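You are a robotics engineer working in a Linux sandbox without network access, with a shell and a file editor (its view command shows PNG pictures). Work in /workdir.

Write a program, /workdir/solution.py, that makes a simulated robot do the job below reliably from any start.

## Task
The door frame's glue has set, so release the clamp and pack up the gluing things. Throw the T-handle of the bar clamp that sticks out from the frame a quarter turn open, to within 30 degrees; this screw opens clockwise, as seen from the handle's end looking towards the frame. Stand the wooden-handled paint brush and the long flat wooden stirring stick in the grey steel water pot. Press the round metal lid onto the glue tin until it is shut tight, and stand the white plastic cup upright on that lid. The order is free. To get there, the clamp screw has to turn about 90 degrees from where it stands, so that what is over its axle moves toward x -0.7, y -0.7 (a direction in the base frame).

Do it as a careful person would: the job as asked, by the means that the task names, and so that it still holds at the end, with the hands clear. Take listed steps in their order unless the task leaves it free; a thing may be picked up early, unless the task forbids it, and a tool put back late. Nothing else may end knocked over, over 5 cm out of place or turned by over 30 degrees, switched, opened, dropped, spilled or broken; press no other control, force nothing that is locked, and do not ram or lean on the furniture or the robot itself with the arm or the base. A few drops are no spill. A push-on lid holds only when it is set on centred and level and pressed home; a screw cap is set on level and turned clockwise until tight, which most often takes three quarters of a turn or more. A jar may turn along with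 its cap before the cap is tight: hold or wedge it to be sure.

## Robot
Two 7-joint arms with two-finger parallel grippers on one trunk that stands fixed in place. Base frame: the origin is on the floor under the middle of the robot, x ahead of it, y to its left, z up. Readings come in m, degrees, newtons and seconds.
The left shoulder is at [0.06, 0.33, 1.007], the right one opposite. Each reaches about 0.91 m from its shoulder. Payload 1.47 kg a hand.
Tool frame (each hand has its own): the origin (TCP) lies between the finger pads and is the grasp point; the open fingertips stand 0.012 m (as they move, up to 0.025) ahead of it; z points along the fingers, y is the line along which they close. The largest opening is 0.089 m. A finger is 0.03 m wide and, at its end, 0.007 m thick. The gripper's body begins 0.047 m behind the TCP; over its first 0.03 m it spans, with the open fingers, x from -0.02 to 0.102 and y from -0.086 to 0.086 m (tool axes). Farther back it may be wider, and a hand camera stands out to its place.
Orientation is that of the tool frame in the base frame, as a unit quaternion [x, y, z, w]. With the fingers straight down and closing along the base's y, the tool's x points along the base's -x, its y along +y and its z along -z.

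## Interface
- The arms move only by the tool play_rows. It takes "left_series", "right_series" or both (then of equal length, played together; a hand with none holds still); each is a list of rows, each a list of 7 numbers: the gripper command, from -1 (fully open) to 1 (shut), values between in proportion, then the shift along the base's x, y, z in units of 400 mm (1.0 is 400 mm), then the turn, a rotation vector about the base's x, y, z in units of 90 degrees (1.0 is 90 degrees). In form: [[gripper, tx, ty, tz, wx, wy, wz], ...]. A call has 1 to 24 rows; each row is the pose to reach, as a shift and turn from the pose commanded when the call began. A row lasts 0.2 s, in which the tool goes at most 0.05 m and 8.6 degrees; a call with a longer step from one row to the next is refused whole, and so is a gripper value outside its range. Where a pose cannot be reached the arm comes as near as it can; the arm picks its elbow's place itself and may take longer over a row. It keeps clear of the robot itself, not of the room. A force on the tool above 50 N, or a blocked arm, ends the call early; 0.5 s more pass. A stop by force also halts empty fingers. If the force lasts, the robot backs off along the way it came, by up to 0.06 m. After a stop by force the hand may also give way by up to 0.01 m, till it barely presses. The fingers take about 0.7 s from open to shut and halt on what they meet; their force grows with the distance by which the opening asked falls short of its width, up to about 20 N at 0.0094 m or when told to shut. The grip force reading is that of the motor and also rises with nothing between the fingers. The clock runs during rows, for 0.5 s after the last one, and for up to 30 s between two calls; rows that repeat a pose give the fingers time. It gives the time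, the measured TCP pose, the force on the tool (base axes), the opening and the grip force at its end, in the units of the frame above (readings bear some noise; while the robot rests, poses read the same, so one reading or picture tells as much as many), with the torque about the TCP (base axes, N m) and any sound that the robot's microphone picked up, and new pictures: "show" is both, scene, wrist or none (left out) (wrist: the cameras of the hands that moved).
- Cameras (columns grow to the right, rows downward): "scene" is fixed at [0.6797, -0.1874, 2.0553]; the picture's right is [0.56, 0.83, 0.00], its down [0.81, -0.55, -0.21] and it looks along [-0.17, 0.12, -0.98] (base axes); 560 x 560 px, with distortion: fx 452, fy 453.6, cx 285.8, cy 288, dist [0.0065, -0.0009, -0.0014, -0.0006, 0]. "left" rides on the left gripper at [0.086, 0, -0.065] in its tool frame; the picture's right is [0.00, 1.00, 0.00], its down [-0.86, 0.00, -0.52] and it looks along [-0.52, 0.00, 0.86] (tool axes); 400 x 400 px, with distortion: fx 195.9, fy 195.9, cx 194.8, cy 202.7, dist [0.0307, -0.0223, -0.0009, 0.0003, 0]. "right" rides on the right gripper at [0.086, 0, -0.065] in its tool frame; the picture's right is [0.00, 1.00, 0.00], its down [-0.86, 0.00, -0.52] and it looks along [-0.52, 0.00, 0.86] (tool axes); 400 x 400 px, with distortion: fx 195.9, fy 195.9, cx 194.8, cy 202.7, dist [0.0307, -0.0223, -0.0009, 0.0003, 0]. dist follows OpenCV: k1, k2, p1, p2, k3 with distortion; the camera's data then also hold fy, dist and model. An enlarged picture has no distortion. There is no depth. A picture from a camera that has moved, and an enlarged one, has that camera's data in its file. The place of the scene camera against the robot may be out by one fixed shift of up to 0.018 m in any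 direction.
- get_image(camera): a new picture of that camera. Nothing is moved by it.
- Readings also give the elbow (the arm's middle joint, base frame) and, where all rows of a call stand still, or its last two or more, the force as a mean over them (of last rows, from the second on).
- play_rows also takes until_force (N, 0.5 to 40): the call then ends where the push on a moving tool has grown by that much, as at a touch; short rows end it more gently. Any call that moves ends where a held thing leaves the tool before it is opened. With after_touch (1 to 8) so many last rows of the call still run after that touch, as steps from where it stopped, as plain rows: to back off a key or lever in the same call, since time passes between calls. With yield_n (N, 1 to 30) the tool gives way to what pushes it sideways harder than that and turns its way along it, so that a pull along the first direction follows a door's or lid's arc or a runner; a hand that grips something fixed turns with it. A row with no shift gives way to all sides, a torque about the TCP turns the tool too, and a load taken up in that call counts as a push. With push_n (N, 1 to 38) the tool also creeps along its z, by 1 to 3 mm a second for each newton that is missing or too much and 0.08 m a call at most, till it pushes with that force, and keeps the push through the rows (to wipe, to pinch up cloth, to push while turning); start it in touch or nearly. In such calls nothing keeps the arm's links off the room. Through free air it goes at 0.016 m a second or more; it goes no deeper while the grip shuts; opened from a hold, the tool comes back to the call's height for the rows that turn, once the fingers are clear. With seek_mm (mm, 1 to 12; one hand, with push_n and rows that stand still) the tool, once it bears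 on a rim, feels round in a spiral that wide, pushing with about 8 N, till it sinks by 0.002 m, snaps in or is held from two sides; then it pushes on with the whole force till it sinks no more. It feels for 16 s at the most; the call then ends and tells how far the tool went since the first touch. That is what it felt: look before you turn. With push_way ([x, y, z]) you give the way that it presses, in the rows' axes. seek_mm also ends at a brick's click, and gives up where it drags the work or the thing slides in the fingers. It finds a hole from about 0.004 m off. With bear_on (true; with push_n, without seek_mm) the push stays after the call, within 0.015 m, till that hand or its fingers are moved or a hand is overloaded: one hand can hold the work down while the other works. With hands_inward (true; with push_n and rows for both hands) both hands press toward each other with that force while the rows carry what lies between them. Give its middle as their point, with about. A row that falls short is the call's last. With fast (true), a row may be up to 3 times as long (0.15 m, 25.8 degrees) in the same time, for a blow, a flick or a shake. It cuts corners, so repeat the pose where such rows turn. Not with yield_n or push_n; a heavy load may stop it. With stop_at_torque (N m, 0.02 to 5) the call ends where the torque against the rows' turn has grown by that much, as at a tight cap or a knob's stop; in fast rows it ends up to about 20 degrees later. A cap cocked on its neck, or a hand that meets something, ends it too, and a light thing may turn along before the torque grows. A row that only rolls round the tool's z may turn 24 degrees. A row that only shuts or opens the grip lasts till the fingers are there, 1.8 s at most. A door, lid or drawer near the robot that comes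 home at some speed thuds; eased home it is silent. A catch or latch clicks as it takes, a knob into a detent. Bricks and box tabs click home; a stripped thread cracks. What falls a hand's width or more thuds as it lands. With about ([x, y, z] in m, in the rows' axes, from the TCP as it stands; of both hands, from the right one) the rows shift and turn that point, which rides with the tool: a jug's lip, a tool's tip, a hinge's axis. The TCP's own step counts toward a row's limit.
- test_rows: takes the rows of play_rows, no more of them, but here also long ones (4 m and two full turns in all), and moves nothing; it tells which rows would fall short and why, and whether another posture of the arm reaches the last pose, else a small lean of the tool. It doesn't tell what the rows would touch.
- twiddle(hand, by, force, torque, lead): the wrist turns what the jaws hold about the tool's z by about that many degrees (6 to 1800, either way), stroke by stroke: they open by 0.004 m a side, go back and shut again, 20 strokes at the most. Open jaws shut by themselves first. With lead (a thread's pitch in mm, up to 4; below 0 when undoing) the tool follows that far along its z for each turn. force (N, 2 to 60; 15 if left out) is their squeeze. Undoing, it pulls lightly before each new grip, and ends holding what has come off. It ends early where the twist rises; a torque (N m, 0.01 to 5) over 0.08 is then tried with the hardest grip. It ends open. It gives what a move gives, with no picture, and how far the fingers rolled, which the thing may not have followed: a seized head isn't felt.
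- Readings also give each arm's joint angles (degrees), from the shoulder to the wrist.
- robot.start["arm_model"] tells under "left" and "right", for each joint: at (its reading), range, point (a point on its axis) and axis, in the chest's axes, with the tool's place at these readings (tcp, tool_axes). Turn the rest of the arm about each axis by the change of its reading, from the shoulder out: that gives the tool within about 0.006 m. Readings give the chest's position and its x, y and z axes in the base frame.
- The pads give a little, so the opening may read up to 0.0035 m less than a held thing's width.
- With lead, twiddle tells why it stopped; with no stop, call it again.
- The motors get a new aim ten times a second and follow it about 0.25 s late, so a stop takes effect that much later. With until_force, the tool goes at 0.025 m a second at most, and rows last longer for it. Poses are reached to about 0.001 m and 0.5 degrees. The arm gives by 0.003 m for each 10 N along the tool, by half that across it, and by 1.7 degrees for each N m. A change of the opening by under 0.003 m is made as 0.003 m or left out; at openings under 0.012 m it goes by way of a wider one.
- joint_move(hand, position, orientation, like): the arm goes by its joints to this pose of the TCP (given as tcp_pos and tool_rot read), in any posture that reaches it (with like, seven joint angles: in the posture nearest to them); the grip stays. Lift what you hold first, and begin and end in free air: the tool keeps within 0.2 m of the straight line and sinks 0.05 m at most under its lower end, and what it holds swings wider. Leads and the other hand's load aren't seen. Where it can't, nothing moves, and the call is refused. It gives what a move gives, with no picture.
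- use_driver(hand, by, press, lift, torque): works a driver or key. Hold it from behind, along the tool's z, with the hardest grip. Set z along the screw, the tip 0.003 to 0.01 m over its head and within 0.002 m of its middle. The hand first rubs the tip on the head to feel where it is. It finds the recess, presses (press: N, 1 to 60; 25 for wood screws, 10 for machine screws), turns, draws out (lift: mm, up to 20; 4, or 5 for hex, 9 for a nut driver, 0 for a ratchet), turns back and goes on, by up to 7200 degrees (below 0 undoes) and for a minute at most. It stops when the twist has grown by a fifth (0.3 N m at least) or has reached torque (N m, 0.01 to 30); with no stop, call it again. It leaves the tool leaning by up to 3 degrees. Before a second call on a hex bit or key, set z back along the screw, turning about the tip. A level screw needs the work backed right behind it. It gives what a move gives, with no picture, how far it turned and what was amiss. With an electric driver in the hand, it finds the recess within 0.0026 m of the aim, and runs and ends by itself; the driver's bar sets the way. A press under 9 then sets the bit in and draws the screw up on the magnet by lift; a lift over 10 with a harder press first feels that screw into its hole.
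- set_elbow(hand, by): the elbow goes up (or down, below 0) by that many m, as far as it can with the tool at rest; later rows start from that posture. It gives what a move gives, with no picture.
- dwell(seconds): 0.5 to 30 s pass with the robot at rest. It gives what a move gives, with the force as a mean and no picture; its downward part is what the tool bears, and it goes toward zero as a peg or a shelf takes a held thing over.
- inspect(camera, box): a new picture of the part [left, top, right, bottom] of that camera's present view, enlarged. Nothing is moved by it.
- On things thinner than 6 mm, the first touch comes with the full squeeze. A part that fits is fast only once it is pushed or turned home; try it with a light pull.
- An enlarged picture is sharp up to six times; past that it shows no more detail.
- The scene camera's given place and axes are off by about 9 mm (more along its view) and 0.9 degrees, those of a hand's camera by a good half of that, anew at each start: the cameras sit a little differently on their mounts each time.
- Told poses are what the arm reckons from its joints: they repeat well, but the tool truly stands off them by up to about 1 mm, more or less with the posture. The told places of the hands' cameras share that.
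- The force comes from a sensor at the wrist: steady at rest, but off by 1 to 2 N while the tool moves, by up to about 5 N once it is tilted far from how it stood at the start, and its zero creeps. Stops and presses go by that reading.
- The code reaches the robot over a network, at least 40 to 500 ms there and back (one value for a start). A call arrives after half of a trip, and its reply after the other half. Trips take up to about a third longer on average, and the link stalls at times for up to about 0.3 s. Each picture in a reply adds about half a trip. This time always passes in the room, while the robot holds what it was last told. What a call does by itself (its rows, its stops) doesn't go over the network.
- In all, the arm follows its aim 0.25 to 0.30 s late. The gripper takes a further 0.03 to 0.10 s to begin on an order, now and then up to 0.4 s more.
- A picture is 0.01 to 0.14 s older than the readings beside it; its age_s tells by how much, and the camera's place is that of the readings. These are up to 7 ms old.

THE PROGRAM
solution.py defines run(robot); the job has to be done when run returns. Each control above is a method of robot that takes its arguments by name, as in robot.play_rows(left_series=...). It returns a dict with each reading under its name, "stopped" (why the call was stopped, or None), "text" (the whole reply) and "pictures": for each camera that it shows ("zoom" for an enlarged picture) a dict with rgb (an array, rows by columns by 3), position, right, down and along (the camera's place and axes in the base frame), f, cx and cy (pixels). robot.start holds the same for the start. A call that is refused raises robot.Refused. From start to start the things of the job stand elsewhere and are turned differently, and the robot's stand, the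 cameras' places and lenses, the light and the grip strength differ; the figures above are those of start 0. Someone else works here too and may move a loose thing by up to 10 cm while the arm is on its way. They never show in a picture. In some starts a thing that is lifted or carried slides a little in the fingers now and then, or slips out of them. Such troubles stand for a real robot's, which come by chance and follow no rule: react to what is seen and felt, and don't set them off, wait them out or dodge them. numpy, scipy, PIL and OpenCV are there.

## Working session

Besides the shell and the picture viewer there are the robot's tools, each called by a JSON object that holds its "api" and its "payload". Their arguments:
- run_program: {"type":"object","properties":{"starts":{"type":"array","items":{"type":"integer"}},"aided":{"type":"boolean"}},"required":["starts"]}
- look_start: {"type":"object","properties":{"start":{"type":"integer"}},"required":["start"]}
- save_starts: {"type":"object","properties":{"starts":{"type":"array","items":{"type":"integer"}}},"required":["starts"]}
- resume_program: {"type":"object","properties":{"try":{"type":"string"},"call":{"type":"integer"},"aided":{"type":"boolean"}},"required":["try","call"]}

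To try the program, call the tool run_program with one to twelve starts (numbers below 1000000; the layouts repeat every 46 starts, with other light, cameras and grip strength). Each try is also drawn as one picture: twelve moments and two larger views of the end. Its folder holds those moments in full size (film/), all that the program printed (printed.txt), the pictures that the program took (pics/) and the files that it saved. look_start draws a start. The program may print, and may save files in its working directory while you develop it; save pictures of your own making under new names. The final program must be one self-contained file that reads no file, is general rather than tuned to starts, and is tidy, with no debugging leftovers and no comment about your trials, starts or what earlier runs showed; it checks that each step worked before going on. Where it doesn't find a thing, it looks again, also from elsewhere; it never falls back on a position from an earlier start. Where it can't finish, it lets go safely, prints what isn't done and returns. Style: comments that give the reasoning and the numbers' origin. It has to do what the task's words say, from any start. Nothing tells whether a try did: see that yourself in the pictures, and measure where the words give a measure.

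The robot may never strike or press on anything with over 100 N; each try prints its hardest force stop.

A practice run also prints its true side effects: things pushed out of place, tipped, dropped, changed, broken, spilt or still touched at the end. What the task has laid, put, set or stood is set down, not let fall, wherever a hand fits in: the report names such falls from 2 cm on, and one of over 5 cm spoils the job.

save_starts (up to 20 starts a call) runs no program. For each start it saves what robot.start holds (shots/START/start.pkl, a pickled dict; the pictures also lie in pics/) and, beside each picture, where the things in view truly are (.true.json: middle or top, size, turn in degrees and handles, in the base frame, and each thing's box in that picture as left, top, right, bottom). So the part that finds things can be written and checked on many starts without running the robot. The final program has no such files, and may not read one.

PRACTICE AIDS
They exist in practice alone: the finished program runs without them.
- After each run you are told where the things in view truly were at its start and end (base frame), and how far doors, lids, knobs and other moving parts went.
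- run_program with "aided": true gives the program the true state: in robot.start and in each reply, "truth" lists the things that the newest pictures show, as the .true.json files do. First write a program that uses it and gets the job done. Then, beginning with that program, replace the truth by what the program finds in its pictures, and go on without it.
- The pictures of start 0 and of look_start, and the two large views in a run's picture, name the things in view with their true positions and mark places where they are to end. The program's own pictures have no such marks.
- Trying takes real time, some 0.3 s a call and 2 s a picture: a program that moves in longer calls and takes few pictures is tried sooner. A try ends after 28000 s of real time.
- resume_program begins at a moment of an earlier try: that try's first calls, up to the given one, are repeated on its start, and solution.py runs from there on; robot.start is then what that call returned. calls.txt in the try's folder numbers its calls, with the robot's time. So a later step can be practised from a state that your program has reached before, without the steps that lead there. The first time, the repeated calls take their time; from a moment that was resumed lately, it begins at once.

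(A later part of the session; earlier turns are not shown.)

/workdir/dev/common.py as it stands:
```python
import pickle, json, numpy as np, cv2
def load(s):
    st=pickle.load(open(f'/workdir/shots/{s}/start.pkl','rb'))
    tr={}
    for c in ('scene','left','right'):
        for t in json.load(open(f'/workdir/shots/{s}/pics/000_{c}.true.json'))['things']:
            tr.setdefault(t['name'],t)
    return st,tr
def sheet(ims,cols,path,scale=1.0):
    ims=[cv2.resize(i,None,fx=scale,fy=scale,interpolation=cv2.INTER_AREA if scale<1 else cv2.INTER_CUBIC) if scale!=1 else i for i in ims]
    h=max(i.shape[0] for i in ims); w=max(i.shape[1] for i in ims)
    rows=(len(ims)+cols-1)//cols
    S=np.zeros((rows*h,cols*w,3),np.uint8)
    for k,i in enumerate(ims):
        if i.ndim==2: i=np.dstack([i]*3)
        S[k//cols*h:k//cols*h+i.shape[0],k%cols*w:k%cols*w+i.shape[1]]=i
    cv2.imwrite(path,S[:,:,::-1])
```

```bash
cd /workdir/dev; python3 -c "
from common import *
for b in range(0,48,12):
    ims=[]
    for s in range(b,b+12):
        st,tr=load(s); im=st['pictures']['scene']['rgb'].copy(); cv2.putText(im,str(s),(5,25),0,0.9,(255,0,0),2); ims.append(im)
    sheet(ims,4,f'../viz/scenes{b}.png',0.85)
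names=set()
for s in range(60):
    st,tr=load(s); names|=set(tr)
print(names)
for n in ['clamp screw','paint brush','stirring stick','brush water pot','glue tin','tin lid','glue cup']:
    print(n)
    for s in range(48):
        st,tr=load(s); t=tr.get(n)
        if t is None: print(s,None); continue
        print(s,*[v for k,v in t.items() if k not in('name','box','moves','shut_open')]) if n in ('clamp screw',) else print(s,t['centre'],t['size'],t['yaw'],t['tilt'],t['foot_top_z'],t.get('handles',''))
" > ../viz/truth.txt; head -c 29000 ../viz/truth.txt
```

```text
{'tin lid', 'clamp screw', 'tape measure', 'cotton rag', 'paint brush', 'glue tin', 'red pencil', 'brush water pot', 'glue cup', 'clamp jaw', 'stirring stick'}
clamp screw
0 [0.495, 0.322, 0.824] [[0.452, 0.432, 0.824]] [0.71, -0.71, 0.0] [0.444, 0.373, 0.824] -0.0
1 [0.53, 0.286, 0.824] [[0.488, 0.397, 0.824]] [0.71, -0.71, 0.0] [0.479, 0.338, 0.824] -0.0
2 [0.627, -0.172, 0.824] [[0.675, -0.064, 0.824]] [0.0, -1.0, 0.0] [0.627, -0.1, 0.824] -0.0
3 [0.627, -0.172, 0.824] [[0.675, -0.064, 0.824]] [0.0, -1.0, 0.0] [0.627, -0.1, 0.824] -0.0
4 [0.495, 0.322, 0.824] [[0.452, 0.432, 0.824]] [0.71, -0.71, 0.0] [0.444, 0.373, 0.824] -0.0
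5 [0.495, 0.251, 0.824] [[0.452, 0.362, 0.824]] [0.71, -0.71, 0.0] [0.444, 0.302, 0.824] -0.0
6 [0.495, 0.322, 0.824] [[0.452, 0.432, 0.824]] [0.71, -0.71, 0.0] [0.444, 0.373, 0.824] -0.0
7 [0.495, 0.322, 0.824] [[0.452, 0.432, 0.824]] [0.71, -0.71, 0.0] [0.444, 0.373, 0.824] -0.0
8 [0.495, 0.322, 0.824] [[0.452, 0.432, 0.824]] [0.71, -0.71, 0.0] [0.444, 0.373, 0.824] -0.0
9 [0.53, 0.286, 0.824] [[0.488, 0.397, 0.824]] [0.71, -0.71, 0.0] [0.479, 0.338, 0.824] -0.0
10 [0.577, -0.122, 0.824] [[0.625, -0.014, 0.824]] [0.0, -1.0, 0.0] [0.577, -0.05, 0.824] -0.0
11 [0.495, 0.251, 0.824] [[0.452, 0.362, 0.824]] [0.71, -0.71, 0.0] [0.444, 0.302, 0.824] -0.0
12 [0.495, 0.322, 0.824] [[0.452, 0.432, 0.824]] [0.71, -0.71, 0.0] [0.444, 0.373, 0.824] -0.0
13 [0.627, -0.172, 0.824] [[0.675, -0.064, 0.824]] [0.0, -1.0, 0.0] [0.627, -0.1, 0.824] -0.0
14 [0.53, 0.357, 0.824] [[0.488, 0.468, 0.824]] [0.71, -0.71, 0.0] [0.479, 0.408, 0.824] -0.0
15 [0.353, 0.039, 0.824] [[0.311, 0.149, 0.824]] [0.71, -0.71, 0.0] [0.302, 0.09, 0.824] -0.0
16 [0.53, 0.286, 0.824] [[0.488, 0.397, 0.824]] [0.71, -0.71, 0.0] [0.479, 0.338, 0.824] -0.0
17 [0.495, 0.322, 0.824] [[0.452, 0.432, 0.824]] [0.71, -0.71, 0.0] [0.444, 0.373, 0.824] -0.0
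18 [0.627, -0.122, 0.824] [[0.675, -0.014, 0.824]] [0.0, -1.0, 0.0] [0.627, -0.05, 0.824] -0.0
19 [0.495, 0.322, 0.824] [[0.452, 0.432, 0.824]] [0.71, -0.71, 0.0] [0.444, 0.373, 0.824] -0.0
20 [0.495, 0.322, 0.824] [[0.452, 0.432, 0.824]] [0.71, -0.71, 0.0] [0.444, 0.373, 0.824] -0.0
21 [0.495, 0.322, 0.824] [[0.452, 0.432, 0.824]] [0.71, -0.71, 0.0] [0.444, 0.373, 0.824] -0.0
22 [0.53, 0.286, 0.824] [[0.488, 0.397, 0.824]] [0.71, -0.71, 0.0] [0.479, 0.338, 0.824] -0.0
23 [0.53, 0.286, 0.824] [[0.488, 0.397, 0.824]] [0.71, -0.71, 0.0] [0.479, 0.338, 0.824] -0.0
24 [0.46, 0.286, 0.824] [[0.417, 0.397, 0.824]] [0.71, -0.71, 0.0] [0.408, 0.338, 0.824] -0.0
25 [0.577, -0.172, 0.824] [[0.625, -0.064, 0.824]] [0.0, -1.0, 0.0] [0.577, -0.1, 0.824] -0.0
26 [0.495, 0.322, 0.824] [[0.452, 0.432, 0.824]] [0.71, -0.71, 0.0] [0.444, 0.373, 0.824] -0.0
27 [0.53, 0.286, 0.824] [[0.488, 0.397, 0.824]] [0.71, -0.71, 0.0] [0.479, 0.338, 0.824] -0.0
28 [0.495, 0.322, 0.824] [[0.452, 0.432, 0.824]] [0.71, -0.71, 0.0] [0.444, 0.373, 0.824] -0.0
29 [0.495, 0.322, 0.824] [[0.452, 0.432, 0.824]] [0.71, -0.71, 0.0] [0.444, 0.373, 0.824] -0.0
30 [0.46, 0.286, 0.824] [[0.417, 0.397, 0.824]] [0.71, -0.71, 0.0] [0.408, 0.338, 0.824] -0.0
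31 [0.495, 0.322, 0.824] [[0.452, 0.432, 0.824]] [0.71, -0.71, 0.0] [0.444, 0.373, 0.824] -0.0
32 [0.495, 0.322, 0.824] [[0.452, 0.432, 0.824]] [0.71, -0.71, 0.0] [0.444, 0.373, 0.824] -0.0
33 [0.495, 0.322, 0.824] [[0.452, 0.432, 0.824]] [0.71, -0.71, 0.0] [0.444, 0.373, 0.824] -0.0
34 [0.577, -0.172, 0.824] [[0.625, -0.064, 0.824]] [0.0, -1.0, 0.0] [0.577, -0.1, 0.824] -0.0
35 [0.46, 0.286, 0.824] [[0.417, 0.397, 0.824]] [0.71, -0.71, 0.0] [0.408, 0.338, 0.824] -0.0
36 [0.495, 0.322, 0.824] [[0.452, 0.432, 0.824]] [0.71, -0.71, 0.0] [0.444, 0.373, 0.824] -0.0
37 [0.495, 0.322, 0.824] [[0.452, 0.432, 0.824]] [0.71, -0.71, 0.0] [0.444, 0.373, 0.824] -0.0
38 [0.495, 0.322, 0.824] [[0.452, 0.432, 0.824]] [0.71, -0.71, 0.0] [0.444, 0.373, 0.824] -0.0
39 [0.46, 0.286, 0.824] [[0.417, 0.397, 0.824]] [0.71, -0.71, 0.0] [0.408, 0.338, 0.824] -0.0
40 [0.495, 0.322, 0.824] [[0.452, 0.432, 0.824]] [0.71, -0.71, 0.0] [0.444, 0.373, 0.824] -0.0
41 [0.495, 0.322, 0.824] [[0.452, 0.432, 0.824]] [0.71, -0.71, 0.0] [0.444, 0.373, 0.824] -0.0
42 [0.53, 0.286, 0.824] [[0.488, 0.397, 0.824]] [0.71, -0.71, 0.0] [0.479, 0.338, 0.824] -0.0
43 [0.495, 0.322, 0.824] [[0.452, 0.432, 0.824]] [0.71, -0.71, 0.0] [0.444, 0.373, 0.824] -0.0
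44 [0.495, 0.322, 0.824] [[0.452, 0.432, 0.824]] [0.71, -0.71, 0.0] [0.444, 0.373, 0.824] -0.0
45 [0.495, 0.322, 0.824] [[0.452, 0.432, 0.824]] [0.71, -0.71, 0.0] [0.444, 0.373, 0.824] -0.0
46 [0.495, 0.322, 0.824] [[0.452, 0.432, 0.824]] [0.71, -0.71, 0.0] [0.444, 0.373, 0.824] -0.0
47 [0.53, 0.286, 0.824] [[0.488, 0.397, 0.824]] [0.71, -0.71, 0.0] [0.479, 0.338, 0.824] -0.0
paint brush
0 [0.546, -0.461, 0.808] [0.22, 0.051, 0.017] -53.0 0 [0.8, 0.817] [[0.507, -0.41, 0.808]]
1 [0.751, -0.521, 0.808] [0.22, 0.051, 0.017] -58.0 0 [0.8, 0.817] [[0.717, -0.466, 0.808]]
2 [0.171, -0.775, 0.808] [0.22, 0.051, 0.017] -26.0 0 [0.8, 0.817] [[0.113, -0.746, 0.808]]
3 [0.201, -0.83, 0.808] [0.22, 0.051, 0.017] -4.0 0 [0.8, 0.817] [[0.137, -0.825, 0.808]]
4 [0.6, -0.434, 0.808] [0.22, 0.051, 0.017] 151.0 0 [0.8, 0.817] [[0.656, -0.465, 0.808]]
5 [0.573, -0.431, 0.808] [0.22, 0.051, 0.017] 135.0 0 [0.8, 0.817] [[0.618, -0.477, 0.808]]
6 [0.652, -0.297, 0.808] [0.22, 0.051, 0.017] -115.0 0 [0.8, 0.817] [[0.679, -0.239, 0.808]]
7 [0.638, -0.466, 0.808] [0.22, 0.051, 0.017] 126.0 0 [0.8, 0.817] [[0.676, -0.518, 0.808]]
8 [0.573, -0.334, 0.808] [0.22, 0.051, 0.017] -137.0 0 [0.8, 0.817] [[0.619, -0.29, 0.808]]
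9 [0.655, -0.534, 0.808] [0.22, 0.051, 0.017] 45.0 0 [0.8, 0.817] [[0.61, -0.58, 0.808]]
10 [0.098, -0.779, 0.808] [0.22, 0.051, 0.017] -167.0 0 [0.8, 0.817] [[0.161, -0.764, 0.808]]
11 [0.634, -0.493, 0.808] [0.22, 0.051, 0.017] 96.0 0 [0.8, 0.817] [[0.641, -0.557, 0.808]]
12 [0.716, -0.381, 0.808] [0.22, 0.051, 0.017] 149.0 0 [0.8, 0.817] [[0.772, -0.414, 0.808]]
13 [0.045, -0.806, 0.808] [0.22, 0.051, 0.017] 92.0 0 [0.8, 0.817] [[0.047, -0.87, 0.808]]
14 [0.636, -0.334, 0.808] [0.22, 0.051, 0.017] 57.0 0 [0.8, 0.817] [[0.602, -0.388, 0.808]]
15 [0.486, -0.673, 0.808] [0.22, 0.051, 0.017] 70.0 0 [0.8, 0.817] [[0.463, -0.733, 0.808]]
16 [0.676, -0.581, 0.808] [0.22, 0.051, 0.017] -88.0 0 [0.8, 0.817] [[0.674, -0.517, 0.808]]
17 [0.573, -0.361, 0.808] [0.22, 0.051, 0.017] 135.0 0 [0.8, 0.817] [[0.618, -0.406, 0.808]]
18 [0.093, -0.714, 0.808] [0.22, 0.051, 0.017] -55.0 0 [0.8, 0.817] [[0.056, -0.661, 0.808]]
19 [0.682, -0.556, 0.808] [0.22, 0.051, 0.017] -152.0 0 [0.8, 0.817] [[0.738, -0.525, 0.808]]
20 [0.625, -0.414, 0.808] [0.22, 0.051, 0.017] 172.0 0 [0.8, 0.817] [[0.689, -0.424, 0.808]]
21 [0.6, -0.424, 0.808] [0.22, 0.051, 0.017] -126.0 0 [0.8, 0.817] [[0.638, -0.372, 0.808]]
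22 [0.763, -0.449, 0.808] [0.22, 0.051, 0.017] 145.0 0 [0.8, 0.817] [[0.815, -0.486, 0.808]]
23 [0.592, -0.488, 0.808] [0.22, 0.051, 0.017] 140.0 0 [0.8, 0.817] [[0.642, -0.529, 0.808]]
24 [0.537, -0.396, 0.808] [0.22, 0.051, 0.017] 135.0 0 [0.8, 0.817] [[0.583, -0.442, 0.808]]
25 [0.059, -0.739, 0.808] [0.22, 0.051, 0.017] 57.0 0 [0.8, 0.817] [[0.024, -0.793, 0.808]]
26 [0.539, -0.533, 0.808] [0.22, 0.051, 0.017] -34.0 0 [0.8, 0.817] [[0.486, -0.496, 0.808]]
27 [0.663, -0.453, 0.808] [0.22, 0.051, 0.017] 151.0 0 [0.8, 0.817] [[0.72, -0.483, 0.808]]
28 [0.548, -0.421, 0.808] [0.22, 0.051, 0.017] 63.0 0 [0.8, 0.817] [[0.519, -0.478, 0.808]]
29 [0.654, -0.48, 0.808] [0.22, 0.051, 0.017] -160.0 0 [0.8, 0.817] [[0.714, -0.458, 0.808]]
30 [0.482, -0.362, 0.808] [0.22, 0.051, 0.017] 43.0 0 [0.8, 0.817] [[0.435, -0.406, 0.808]]
31 [0.641, -0.311, 0.808] [0.22, 0.051, 0.017] 76.0 0 [0.8, 0.817] [[0.626, -0.373, 0.808]]
32 [0.503, -0.173, 0.808] [0.22, 0.051, 0.017] -2.0 0 [0.8, 0.817] [[0.439, -0.171, 0.808]]
33 [0.658, -0.401, 0.808] [0.22, 0.051, 0.017] -73.0 0 [0.8, 0.817] [[0.639, -0.34, 0.808]]
34 [0.15, -0.71, 0.808] [0.22, 0.051, 0.017] 90.0 0 [0.8, 0.817] [[0.15, -0.774, 0.808]]
35 [0.597, -0.43, 0.808] [0.22, 0.051, 0.017] 84.0 0 [0.8, 0.817] [[0.59, -0.494, 0.808]]
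36 [0.626, -0.296, 0.808] [0.22, 0.051, 0.017] 25.0 0 [0.8, 0.817] [[0.568, -0.323, 0.808]]
37 [0.676, -0.405, 0.808] [0.22, 0.051, 0.017] -124.0 0 [0.8, 0.817] [[0.712, -0.351, 0.808]]
38 [0.614, -0.448, 0.808] [0.22, 0.051, 0.017] -145.0 0 [0.8, 0.817] [[0.666, -0.411, 0.808]]
39 [0.539, -0.482, 0.808] [0.22, 0.051, 0.017] 108.0 0 [0.8, 0.817] [[0.559, -0.543, 0.808]]
40 [0.655, -0.456, 0.808] [0.22, 0.051, 0.017] 169.0 0 [0.8, 0.817] [[0.719, -0.468, 0.808]]
41 [0.682, -0.464, 0.808] [0.22, 0.051, 0.017] 69.0 0 [0.8, 0.817] [[0.658, -0.524, 0.808]]
42 [0.675, -0.404, 0.808] [0.22, 0.051, 0.017] 129.0 0 [0.8, 0.817] [[0.715, -0.454, 0.808]]
43 [0.572, -0.465, 0.808] [0.22, 0.051, 0.017] -51.0 0 [0.8, 0.817] [[0.531, -0.415, 0.808]]
44 [0.614, -0.383, 0.808] [0.22, 0.051, 0.017] -158.0 0 [0.8, 0.817] [[0.674, -0.359, 0.808]]
45 [0.716, -0.281, 0.808] [0.22, 0.051, 0.017] -145.0 0 [0.8, 0.817] [[0.769, -0.244, 0.808]]
46 [0.546, -0.461, 0.808] [0.22, 0.051, 0.017] -53.0 0 [0.8, 0.817] [[0.507, -0.41, 0.808]]
47 [0.751, -0.521, 0.808] [0.22, 0.051, 0.017] -58.0 0 [0.8, 0.817] [[0.717, -0.466, 0.808]]
stirring stick
0 [0.785, -0.437, 0.804] [0.302, 0.021, 0.008] 176.0 0 [0.8, 0.808] 
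1 [0.811, -0.353, 0.804] [0.302, 0.021, 0.008] 135.0 0 [0.8, 0.808] 
2 [0.37, -0.8, 0.804] [0.302, 0.021, 0.008] 90.0 0 [0.8, 0.808] 
3 [0.37, -0.8, 0.804] [0.302, 0.021, 0.008] 90.0 0 [0.8, 0.808] 
4 [0.849, -0.404, 0.804] [0.302, 0.021, 0.008] 96.0 0 [0.8, 0.808] 
5 [0.781, -0.605, 0.804] [0.302, 0.021, 0.008] 77.0 0 [0.8, 0.808] 
6 [0.861, -0.395, 0.804] [0.302, 0.021, 0.008] -69.0 0 [0.8, 0.808] 
7 [0.922, -0.458, 0.804] [0.302, 0.021, 0.008] 56.0 0 [0.8, 0.808] 
8 [0.778, -0.437, 0.804] [0.302, 0.021, 0.008] 157.0 0 [0.8, 0.808] 
9 [0.733, -0.551, 0.804] [0.302, 0.021, 0.008] -140.0 0 [0.8, 0.808] 
10 [0.289, -0.967, 0.804] [0.302, 0.021, 0.008] -16.0 0 [0.8, 0.808] 
11 [0.791, -0.422, 0.804] [0.302, 0.021, 0.008] -32.0 0 [0.8, 0.808] 
12 [0.757, -0.304, 0.804] [0.302, 0.021, 0.008] 135.0 0 [0.8, 0.808] 
13 [0.335, -0.917, 0.804] [0.302, 0.021, 0.008] -133.0 0 [0.8, 0.808] 
14 [0.809, -0.306, 0.804] [0.302, 0.021, 0.008] -147.0 0 [0.8, 0.808] 
15 [0.742, -0.712, 0.804] [0.302, 0.021, 0.008] -91.0 0 [0.8, 0.808] 
16 [0.792, -0.34, 0.804] [0.302, 0.021, 0.008] 135.0 0 [0.8, 0.808] 
17 [0.809, -0.488, 0.804] [0.302, 0.021, 0.008] 170.0 0 [0.8, 0.808] 
18 [0.302, -0.945, 0.804] [0.302, 0.021, 0.008] 171.0 0 [0.8, 0.808] 
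19 [0.774, -0.333, 0.804] [0.302, 0.021, 0.008] 121.0 0 [0.8, 0.808] 
20 [0.757, -0.304, 0.804] [0.302, 0.021, 0.008] 135.0 0 [0.8, 0.808] 
21 [0.798, -0.377, 0.804] [0.302, 0.021, 0.008] -149.0 0 [0.8, 0.808] 
22 [0.764, -0.298, 0.804] [0.302, 0.021, 0.008] -41.0 0 [0.8, 0.808] 
23 [0.812, -0.55, 0.804] [0.302, 0.021, 0.008] 123.0 0 [0.8, 0.808] 
24 [0.733, -0.343, 0.804] [0.302, 0.021, 0.008] 152.0 0 [0.8, 0.808] 
25 [0.263, -0.915, 0.804] [0.302, 0.021, 0.008] 65.0 0 [0.8, 0.808] 
26 [0.827, -0.455, 0.804] [0.302, 0.021, 0.008] -177.0 0 [0.8, 0.808] 
27 [0.823, -0.388, 0.804] [0.302, 0.021, 0.008] -42.0 0 [0.8, 0.808] 
28 [0.831, -0.483, 0.804] [0.302, 0.021, 0.008] -99.0 0 [0.8, 0.808] 
29 [0.757, -0.304, 0.804] [0.302, 0.021, 0.008] 135.0 0 [0.8, 0.808] 
30 [0.777, -0.449, 0.804] [0.302, 0.021, 0.008] 157.0 0 [0.8, 0.808] 
31 [0.821, -0.483, 0.804] [0.302, 0.021, 0.008] 94.0 0 [0.8, 0.808] 
32 [0.813, -0.444, 0.804] [0.302, 0.021, 0.008] -69.0 0 [0.8, 0.808] 
33 [0.735, -0.287, 0.804] [0.302, 0.021, 0.008] 125.0 0 [0.8, 0.808] 
34 [0.278, -0.929, 0.804] [0.302, 0.021, 0.008] 34.0 0 [0.8, 0.808] 
35 [0.721, -0.34, 0.804] [0.302, 0.021, 0.008] 135.0 0 [0.8, 0.808] 
36 [0.831, -0.366, 0.804] [0.302, 0.021, 0.008] 92.0 0 [0.8, 0.808] 
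37 [0.786, -0.438, 0.804] [0.302, 0.021, 0.008] -145.0 0 [0.8, 0.808] 
38 [0.848, -0.498, 0.804] [0.302, 0.021, 0.008] 34.0 0 [0.8, 0.808] 
39 [0.693, -0.431, 0.804] [0.302, 0.021, 0.008] 147.0 0 [0.8, 0.808] 
40 [0.751, -0.321, 0.804] [0.302, 0.021, 0.008] -47.0 0 [0.8, 0.808] 
41 [0.81, -0.343, 0.804] [0.302, 0.021, 0.008] 135.0 0 [0.8, 0.808] 
42 [0.73, -0.318, 0.804] [0.302, 0.021, 0.008] 135.0 0 [0.8, 0.808] 
43 [0.773, -0.367, 0.804] [0.302, 0.021, 0.008] 161.0 0 [0.8, 0.808] 
44 [0.789, -0.48, 0.804] [0.302, 0.021, 0.008] 43.0 0 [0.8, 0.808] 
45 [0.732, -0.517, 0.804] [0.302, 0.021, 0.008] 39.0 0 [0.8, 0.808] 
46 [0.785, -0.437, 0.804] [0.302, 0.021, 0.008] 176.0 0 [0.8, 0.808] 
47 [0.811, -0.353, 0.804] [0.302, 0.021, 0.008] 135.0 0 [0.8, 0.808] 
brush water pot
0 [0.38, -0.27, 0.847] [0.072, 0.072, 0.095] -37.0 0 [0.8, 0.895] 
1 [0.492, -0.481, 0.847] [0.072, 0.072, 0.095] 39.0 0 [0.8, 0.895] 
2 [0.12, -0.543, 0.847] [0.072, 0.072, 0.095] -24.0 0 [0.8, 0.895] 
3 [0.107, -0.605, 0.847] [0.072, 0.072, 0.095] -179.0 0 [0.8, 0.895] 
4 [0.395, -0.264, 0.847] [0.072, 0.072, 0.095] -46.0 0 [0.8, 0.895] 
5 [0.649, -0.379, 0.847] [0.072, 0.072, 0.095] -21.0 0 [0.8, 0.895] 
6 [0.466, -0.373, 0.847] [0.072, 0.072, 0.095] 121.0 0 [0.8, 0.895] 
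7 [0.501, -0.49, 0.847] [0.072, 0.072, 0.095] -42.0 0 [0.8, 0.895] 
8 [0.413, -0.279, 0.847] [0.072, 0.072, 0.095] 172.0 0 [0.8, 0.895] 
9 [0.663, -0.358, 0.847] [0.072, 0.072, 0.095] 12.0 0 [0.8, 0.895] 
10 [0.162, -0.605, 0.847] [0.072, 0.072, 0.095] 149.0 0 [0.8, 0.895] 
11 [0.423, -0.395, 0.847] [0.072, 0.072, 0.095] 71.0 0 [0.8, 0.895] 
12 [0.55, -0.468, 0.847] [0.072, 0.072, 0.095] 120.0 0 [0.8, 0.895] 
13 [0.149, -0.512, 0.847] [0.072, 0.072, 0.095] -107.0 0 [0.8, 0.895] 
14 [0.484, -0.323, 0.847] [0.072, 0.072, 0.095] 41.0 0 [0.8, 0.895] 
15 [0.264, -0.588, 0.847] [0.072, 0.072, 0.095] 8.0 0 [0.8, 0.895] 
16 [0.463, -0.484, 0.847] [0.072, 0.072, 0.095] 126.0 0 [0.8, 0.895] 
17 [0.507, -0.412, 0.847] [0.072, 0.072, 0.095] -141.0 0 [0.8, 0.895] 
18 [0.149, -0.484, 0.847] [0.072, 0.072, 0.095] 107.0 0 [0.8, 0.895] 
19 [0.514, -0.472, 0.847] [0.072, 0.072, 0.095] 157.0 0 [0.8, 0.895] 
20 [0.407, -0.303, 0.847] [0.072, 0.072, 0.095] -6.0 0 [0.8, 0.895] 
21 [0.442, -0.275, 0.847] [0.072, 0.072, 0.095] 48.0 0 [0.8, 0.895] 
22 [0.535, -0.501, 0.847] [0.072, 0.072, 0.095] 44.0 0 [0.8, 0.895] 
23 [0.467, -0.354, 0.847] [0.072, 0.072, 0.095] 45.0 0 [0.8, 0.895] 
24 [0.472, -0.504, 0.847] [0.072, 0.072, 0.095] 173.0 0 [0.8, 0.895] 
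25 [0.067, -0.54, 0.847] [0.072, 0.072, 0.095] -13.0 0 [0.8, 0.895] 
26 [0.397, -0.285, 0.847] [0.072, 0.072, 0.095] -60.0 0 [0.8, 0.895] 
27 [0.489, -0.343, 0.847] [0.072, 0.072, 0.095] 28.0 0 [0.8, 0.895] 
28 [0.46, -0.311, 0.847] [0.072, 0.072, 0.095] -114.0 0 [0.8, 0.895] 
29 [0.544, -0.412, 0.847] [0.072, 0.072, 0.095] 53.0 0 [0.8, 0.895] 
30 [0.528, -0.5, 0.847] [0.072, 0.072, 0.095] -38.0 0 [0.8, 0.895] 
31 [0.452, -0.366, 0.847] [0.072, 0.072, 0.095] 130.0 0 [0.8, 0.895] 
32 [0.514, -0.418, 0.847] [0.072, 0.072, 0.095] -96.0 0 [0.8, 0.895] 
33 [0.498, -0.46, 0.847] [0.072, 0.072, 0.095] 178.0 0 [0.8, 0.895] 
34 [0.067, -0.778, 0.847] [0.072, 0.072, 0.095] 80.0 0 [0.8, 0.895] 
35 [0.367, -0.31, 0.847] [0.072, 0.072, 0.095] -106.0 0 [0.8, 0.895] 
36 [0.513, -0.505, 0.847] [0.072, 0.072, 0.095] -29.0 0 [0.8, 0.895] 
37 [0.497, -0.468, 0.847] [0.072, 0.072, 0.095] 116.0 0 [0.8, 0.895] 
38 [0.489, -0.402, 0.847] [0.072, 0.072, 0.095] -156.0 0 [0.8, 0.895] 
39 [0.381, -0.311, 0.847] [0.072, 0.072, 0.095] -82.0 0 [0.8, 0.895] 
40 [0.411, -0.275, 0.847] [0.072, 0.072, 0.095] -134.0 0 [0.8, 0.895] 
41 [0.467, -0.324, 0.847] [0.072, 0.072, 0.095] -90.0 0 [0.8, 0.895] 
42 [0.597, -0.511, 0.847] [0.072, 0.072, 0.095] 56.0 0 [0.8, 0.895] 
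43 [0.486, -0.288, 0.847] [0.072, 0.072, 0.095] -34.0 0 [0.8, 0.895] 
44 [0.431, -0.318, 0.847] [0.072, 0.072, 0.095] 45.0 0 [0.8, 0.895] 
45 [0.522, -0.426, 0.847] [0.072, 0.072, 0.095] 56.0 0 [0.8, 0.895] 
46 [0.38, -0.27, 0.847] [0.072, 0.072, 0.095] -37.0 0 [0.8, 0.895] 
47 [0.492, -0.481, 0.847] [0.072, 0.072, 0.095] 39.0 0 [0.8, 0.895] 
glue tin
0 [0.551, -0.158, 0.869] [0.116, 0.116, 0.138] 52.0 0 [0.8, 0.938] 
1 [0.573, -0.248, 0.869] [0.116, 0.116, 0.138] 45.0 0 [0.8, 0.938] 
2 [0.284, -0.523, 0.869] [0.116, 0.116, 0.138] -36.0 0 [0.8, 0.938] 
3 [0.296, -0.54, 0.869] [0.116, 0.116, 0.138] 32.0 0 [0.8, 0.938] 
4 [0.597, -0.221, 0.869] [0.116, 0.116, 0.138] 58.0 0 [0.8, 0.938] 
5 [0.534, -0.219, 0.869] [0.116, 0.116, 0.138] 128.0 0 [0.8, 0.938] 
6 [0.537, -0.212, 0.869] [0.116, 0.116, 0.138] 45.0 0 [0.8, 0.938] 
7 [0.502, -0.266, 0.869] [0.116, 0.116, 0.138] -49.0 0 [0.8, 0.938] 
8 [0.537, -0.212, 0.869] [0.116, 0.116, 0.138] 45.0 0 [0.8, 0.938] 
9 [0.573, -0.248, 0.869] [0.116, 0.116, 0.138] 45.0 0 [0.8, 0.938] 
10 [0.195, -0.474, 0.869] [0.116, 0.116, 0.138] -90.0 0 [0.8, 0.938] 
11 [0.529, -0.323, 0.869] [0.116, 0.116, 0.138] -142.0 0 [0.8, 0.938] 
12 [0.467, -0.236, 0.869] [0.116, 0.116, 0.138] -138.0 0 [0.8, 0.938] 
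13 [0.202, -0.65, 0.869] [0.116, 0.116, 0.138] -10.0 0 [0.8, 0.938] 
14 [0.573, -0.177, 0.869] [0.116, 0.116, 0.138] 45.0 0 [0.8, 0.938] 
15 [0.403, -0.475, 0.869] [0.116, 0.116, 0.138] 50.0 0 [0.8, 0.938] 
16 [0.631, -0.326, 0.869] [0.116, 0.116, 0.138] -108.0 0 [0.8, 0.938] 
17 [0.542, -0.163, 0.869] [0.116, 0.116, 0.138] 155.0 0 [0.8, 0.938] 
18 [0.28, -0.53, 0.869] [0.116, 0.116, 0.138] 0.0 0 [0.8, 0.938] 
19 [0.455, -0.221, 0.869] [0.116, 0.116, 0.138] 117.0 0 [0.8, 0.938] 
20 [0.544, -0.189, 0.869] [0.116, 0.116, 0.138] -137.0 0 [0.8, 0.938] 
21 [0.577, -0.221, 0.869] [0.116, 0.116, 0.138] -131.0 0 [0.8, 0.938] 
22 [0.501, -0.296, 0.869] [0.116, 0.116, 0.138] 166.0 0 [0.8, 0.938] 
23 [0.544, -0.253, 0.869] [0.116, 0.116, 0.138] 23.0 0 [0.8, 0.938] 
24 [0.502, -0.248, 0.869] [0.116, 0.116, 0.138] 45.0 0 [0.8, 0.938] 
25 [0.257, -0.633, 0.869] [0.116, 0.116, 0.138] 8.0 0 [0.8, 0.938] 
26 [0.545, -0.158, 0.869] [0.116, 0.116, 0.138] -125.0 0 [0.8, 0.938] 
27 [0.573, -0.248, 0.869] [0.116, 0.116, 0.138] 45.0 0 [0.8, 0.938] 
28 [0.575, -0.192, 0.869] [0.116, 0.116, 0.138] -60.0 0 [0.8, 0.938] 
29 [0.546, -0.17, 0.869] [0.116, 0.116, 0.138] 153.0 0 [0.8, 0.938] 
30 [0.482, -0.175, 0.869] [0.116, 0.116, 0.138] 33.0 0 [0.8, 0.938] 
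31 [0.543, -0.164, 0.869] [0.116, 0.116, 0.138] 125.0 0 [0.8, 0.938] 
32 [0.65, -0.284, 0.869] [0.116, 0.116, 0.138] -121.0 0 [0.8, 0.938] 
33 [0.478, -0.173, 0.869] [0.116, 0.116, 0.138] 146.0 0 [0.8, 0.938] 
34 [0.279, -0.587, 0.869] [0.116, 0.116, 0.138] 5.0 0 [0.8, 0.938] 
35 [0.504, -0.213, 0.869] [0.116, 0.116, 0.138] 50.0 0 [0.8, 0.938] 
36 [0.486, -0.166, 0.869] [0.116, 0.116, 0.138] -32.0 0 [0.8, 0.938] 
37 [0.442, -0.303, 0.869] [0.116, 0.116, 0.138] -158.0 0 [0.8, 0.938] 
38 [0.554, -0.184, 0.869] [0.116, 0.116, 0.138] 40.0 0 [0.8, 0.938] 
39 [0.473, -0.223, 0.869] [0.116, 0.116, 0.138] 130.0 0 [0.8, 0.938] 
40 [0.523, -0.198, 0.869] [0.116, 0.116, 0.138] 51.0 0 [0.8, 0.938] 
41 [0.572, -0.18, 0.869] [0.116, 0.116, 0.138] -51.0 0 [0.8, 0.938] 
42 [0.517, -0.286, 0.869] [0.116, 0.116, 0.138] -56.0 0 [0.8, 0.938] 
43 [0.566, -0.173, 0.869] [0.116, 0.116, 0.138] -40.0 0 [0.8, 0.938] 
44 [0.476, -0.204, 0.869] [0.116, 0.116, 0.138] 132.0 0 [0.8, 0.938] 
45 [0.447, -0.214, 0.869] [0.116, 0.116, 0.138] -52.0 0 [0.8, 0.938] 
46 [0.551, -0.158, 0.869] [0.116, 0.116, 0.138] 52.0 0 [0.8, 0.938] 
47 [0.573, -0.248, 0.869] [0.116, 0.116, 0.138] 45.0 0 [0.8, 0.938] 
tin lid
0 [0.665, -0.085, 0.847] [0.11, 0.11, 0.007] 45.0 0 [0.843, 0.85] 
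1 [0.7, -0.12, 0.847] [0.11, 0.11, 0.007] 45.0 0 [0.843, 0.85] 
2 [0.46, -0.58, 0.847] [0.11, 0.11, 0.007] 0.0 0 [0.843, 0.85] 
3 [0.46, -0.58, 0.847] [0.11, 0.11, 0.007] 0.0 0 [0.843, 0.85] 
4 [0.665, -0.085, 0.847] [0.11, 0.11, 0.007] 45.0 0 [0.843, 0.85] 
5 [0.665, -0.156, 0.847] [0.11, 0.11, 0.007] 45.0 0 [0.843, 0.85] 
6 [0.665, -0.085, 0.847] [0.11, 0.11, 0.007] 45.0 0 [0.843, 0.85] 
7 [0.665, -0.085, 0.847] [0.11, 0.11, 0.007] 45.0 0 [0.843, 0.85] 
8 [0.665, -0.085, 0.847] [0.11, 0.11, 0.007] 45.0 0 [0.843, 0.85] 
9 [0.7, -0.12, 0.847] [0.11, 0.11, 0.007] 45.0 0 [0.843, 0.85] 
10 [0.41, -0.53, 0.847] [0.11, 0.11, 0.007] 0.0 0 [0.843, 0.85] 
11 [0.665, -0.156, 0.847] [0.11, 0.11, 0.007] 45.0 0 [0.843, 0.85] 
12 [0.665, -0.085, 0.847] [0.11, 0.11, 0.007] 45.0 0 [0.843, 0.85] 
13 [0.46, -0.58, 0.847] [0.11, 0.11, 0.007] 0.0 0 [0.843, 0.85] 
14 [0.7, -0.05, 0.847] [0.11, 0.11, 0.007] 45.0 0 [0.843, 0.85] 
15 [0.523, -0.368, 0.847] [0.11, 0.11, 0.007] 45.0 0 [0.843, 0.85] 
16 [0.7, -0.12, 0.847] [0.11, 0.11, 0.007] 45.0 0 [0.843, 0.85] 
17 [0.665, -0.085, 0.847] [0.11, 0.11, 0.007] 45.0 0 [0.843, 0.85] 
18 [0.46, -0.53, 0.847] [0.11, 0.11, 0.007] 0.0 0 [0.843, 0.85] 
19 [0.665, -0.085, 0.847] [0.11, 0.11, 0.007] 45.0 0 [0.843, 0.85] 
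20 [0.665, -0.085, 0.847] [0.11, 0.11, 0.007] 45.0 0 [0.843, 0.85] 
21 [0.665, -0.085, 0.847] [0.11, 0.11, 0.007] 45.0 0 [0.843, 0.85] 
22 [0.7, -0.12, 0.847] [0.11, 0.11, 0.007] 45.0 0 [0.843, 0.85] 
23 [0.7, -0.12, 0.847] [0.11, 0.11, 0.007] 45.0 0 [0.843, 0.85] 
24 [0.629, -0.12, 0.847] [0.11, 0.11, 0.007] 45.0 0 [0.843, 0.85] 
25 [0.41, -0.58, 0.847] [0.11, 0.11, 0.007] 0.0 0 [0.843, 0.85] 
26 [0.665, -0.085, 0.847] [0.11, 0.11, 0.007] 45.0 0 [0.843, 0.85] 
27 [0.7, -0.12, 0.847] [0.11, 0.11, 0.007] 45.0 0 [0.843, 0.85] 
28 [0.665, -0.085, 0.847] [0.11, 0.11, 0.007] 45.0 0 [0.843, 0.85] 
29 [0.665, -0.085, 0.847] [0.11, 0.11, 0.007] 45.0 0 [0.843, 0.85] 
30 [0.629, -0.12, 0.847] [0.11, 0.11, 0.007] 45.0 0 [0.843, 0.85] 
31 [0.665, -0.085, 0.847] [0.11, 0.11, 0.007] 45.0 0 [0.843, 0.85] 
32 [0.665, -0.085, 0.847] [0.11, 0.11, 0.007] 45.0 0 [0.843, 0.85] 
33 [0.665, -0.085, 0.847] [0.11, 0.11, 0.007] 45.0 0 [0.843, 0.85] 
34 [0.41, -0.58, 0.847] [0.11, 0.11, 0.007] 0.0 0 [0.843, 0.85] 
35 [0.629, -0.12, 0.847] [0.11, 0.11, 0.007] 45.0 0 [0.843, 0.85] 
36 [0.665, -0.085, 0.847] [0.11, 0.11, 0.007] 45.0 0 [0.843, 0.85] 
37 [0.665, -0.085, 0.847] [0.11, 0.11, 0.007] 45.0 0 [0.843, 0.85] 
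38 [0.665, -0.085, 0.847] [0.11, 0.11, 0.007] 45.0 0 [0.843, 0.85] 
39 [0.629, -0.12, 0.847] [0.11, 0.11, 0.007] 45.0 0 [0.843, 0.85] 
40 [0.665, -0.085, 0.847] [0.11, 0.11, 0.007] 45.0 0 [0.843, 0.85] 
41 [0.665, -0.085, 0.847] [0.11, 0.11, 0.007] 45.0 0 [0.843, 0.85] 
42 [0.7, -0.12, 0.847] [0.11, 0.11, 0.007] 45.0 0 [0.843, 0.85] 
43 [0.665, -0.085, 0.847] [0.11, 0.11, 0.007] 45.0 0 [0.843, 0.85] 
44 [0.665, -0.085, 0.847] [0.11, 0.11, 0.007] 45.0 0 [0.843, 0.85] 
45 [0.665, -0.085, 0.847] [0.11, 0.11, 0.007] 45.0 0 [0.843, 0.85] 
46 [0.665, -0.085, 0.847] [0.11, 0.11, 0.007] 45.0 0 [0.843, 0.85] 
47 [0.7, -0.12, 0.847] [0.11, 0.11, 0.007] 45.0 0 [0.843, 0.85] 
glue cup
0 [0.773, -0.154, 0.838] [0.078, 0.076, 0.075] 52.0 0 [0.8, 0.875] 
1 [0.807, -0.195, 0.838] [0.078, 0.076, 0.075] 103.0 0 [0.8, 0.875] 
2 [0.499, -0.873, 0.838] [0.078, 0.076, 0.075] 10.0 0 [0.8, 0.875] 
3 [0.494, -0.724, 0.838] [0.078, 0.076, 0.075] -114.0 0 [0.8, 0.875] 
4 [0.802, -0.193, 0.838] [0.078, 0.076, 0.075] 131.0 0 [0.8, 0.875] 
5 [0.911, -0.359, 0.838] [0.078, 0.076, 0.075] -114.0 0 [0.8, 0.875] 
6 [0.781, -0.168, 0.838] [0.078, 0.076, 0.075] 123.0 0 [0.8, 0.875] 
7 [0.897, -0.286, 0.838] [0.078, 0.076, 0.075] -82.0 0 [0.8, 0.875] 
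8 [0.781, -0.263, 0.838] [0.078, 0.076, 0.075] 53.0 0 [0.8, 0.875] 
9 [0.848, -0.25, 0.838] [0.078, 0.076, 0.075] 55.0 0 [0.8, 0.875] 
10 [0.313, -0.809, 0.838] [0.078, 0.076, 0.075] 122.0 0 [0.8, 0.875] 
11 [0.884, -0.348, 0.838] [0.078, 0.076, 0.075] 57.0 0 [0.8, 0.875] 
12 [0.79, -0.173, 0.838] [0.078, 0.076, 0.075] -39.0 0 [0.8, 0.875] 
13 [0.48, -0.721, 0.838] [0.078, 0.076, 0.075] -24.0 0 [0.8, 0.875] 
14 [0.812, -0.148, 0.838] [0.078, 0.076, 0.075] -140.0 0 [0.8, 0.875] 
15 [0.639, -0.471, 0.838] [0.078, 0.076, 0.075] -175.0 0 [0.8, 0.875] 
16 [0.887, -0.339, 0.838] [0.078, 0.076, 0.075] 126.0 0 [0.8, 0.875] 
17 [0.887, -0.315, 0.838] [0.078, 0.076, 0.075] 127.0 0 [0.8, 0.875] 
18 [0.452, -0.814, 0.838] [0.078, 0.076, 0.075] -22.0 0 [0.8, 0.875] 
19 [0.909, -0.299, 0.838] [0.078, 0.076, 0.075] -174.0 0 [0.8, 0.875] 
20 [0.848, -0.28, 0.838] [0.078, 0.076, 0.075] -2.0 0 [0.8, 0.875] 
21 [0.749, -0.207, 0.838] [0.078, 0.076, 0.075] 84.0 0 [0.8, 0.875] 
22 [0.897, -0.304, 0.838] [0.078, 0.076, 0.075] -117.0 0 [0.8, 0.875] 
23 [0.87, -0.281, 0.838] [0.078, 0.076, 0.075] 152.0 0 [0.8, 0.875] 
24 [0.843, -0.293, 0.838] [0.078, 0.076, 0.075] -135.0 0 [0.8, 0.875] 
25 [0.412, -0.854, 0.838] [0.078, 0.076, 0.075] 1.0 0 [0.8, 0.875] 
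26 [0.769, -0.241, 0.838] [0.078, 0.076, 0.075] -106.0 0 [0.8, 0.875] 
27 [0.831, -0.238, 0.838] [0.078, 0.076, 0.075] -1.0 0 [0.8, 0.875] 
28 [0.815, -0.19, 0.838] [0.078, 0.076, 0.075] 65.0 0 [0.8, 0.875] 
29 [0.897, -0.301, 0.838] [0.078, 0.076, 0.075] 159.0 0 [0.8, 0.875] 
30 [0.735, -0.191, 0.838] [0.078, 0.076, 0.075] -159.0 0 [0.8, 0.875] 
31 [0.843, -0.212, 0.838] [0.078, 0.076, 0.075] -140.0 0 [0.8, 0.875] 
32 [0.812, -0.193, 0.838] [0.078, 0.076, 0.075] 78.0 0 [0.8, 0.875] 
33 [0.87, -0.284, 0.838] [0.078, 0.076, 0.075] -42.0 0 [0.8, 0.875] 
34 [0.437, -0.722, 0.838] [0.078, 0.076, 0.075] 38.0 0 [0.8, 0.875] 
35 [0.821, -0.305, 0.838] [0.078, 0.076, 0.075] 135.0 0 [0.8, 0.875] 
36 [0.774, -0.154, 0.838] [0.078, 0.076, 0.075] 63.0 0 [0.8, 0.875] 
37 [0.843, -0.226, 0.838] [0.078, 0.076, 0.075] -18.0 0 [0.8, 0.875] 
38 [0.696, -0.234, 0.838] [0.078, 0.076, 0.075] 173.0 0 [0.8, 0.875] 
39 [0.811, -0.319, 0.838] [0.078, 0.076, 0.075] -17.0 0 [0.8, 0.875] 
40 [0.784, -0.183, 0.838] [0.078, 0.076, 0.075] -24.0 0 [0.8, 0.875] 
41 [0.806, -0.195, 0.838] [0.078, 0.076, 0.075] -48.0 0 [0.8, 0.875] 
42 [0.877, -0.274, 0.838] [0.078, 0.076, 0.075] 71.0 0 [0.8, 0.875] 
43 [0.824, -0.226, 0.838] [0.078, 0.076, 0.075] 32.0 0 [0.8, 0.875] 
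44 [0.798, -0.184, 0.838] [0.078, 0.076, 0.075] 33.0 0 [0.8, 0.875] 
45 [0.867, -0.297, 0.838] [0.078, 0.076, 0.075] -44.0 0 [0.8, 0.875] 
46 [0.773, -0.154, 0.838] [0.078, 0.076, 0.075] 52.0 0 [0.8, 0.875] 
47 [0.807, -0.195, 0.838] [0.078, 0.076, 0.075] 103.0 0 [0.8, 0.875] 
```

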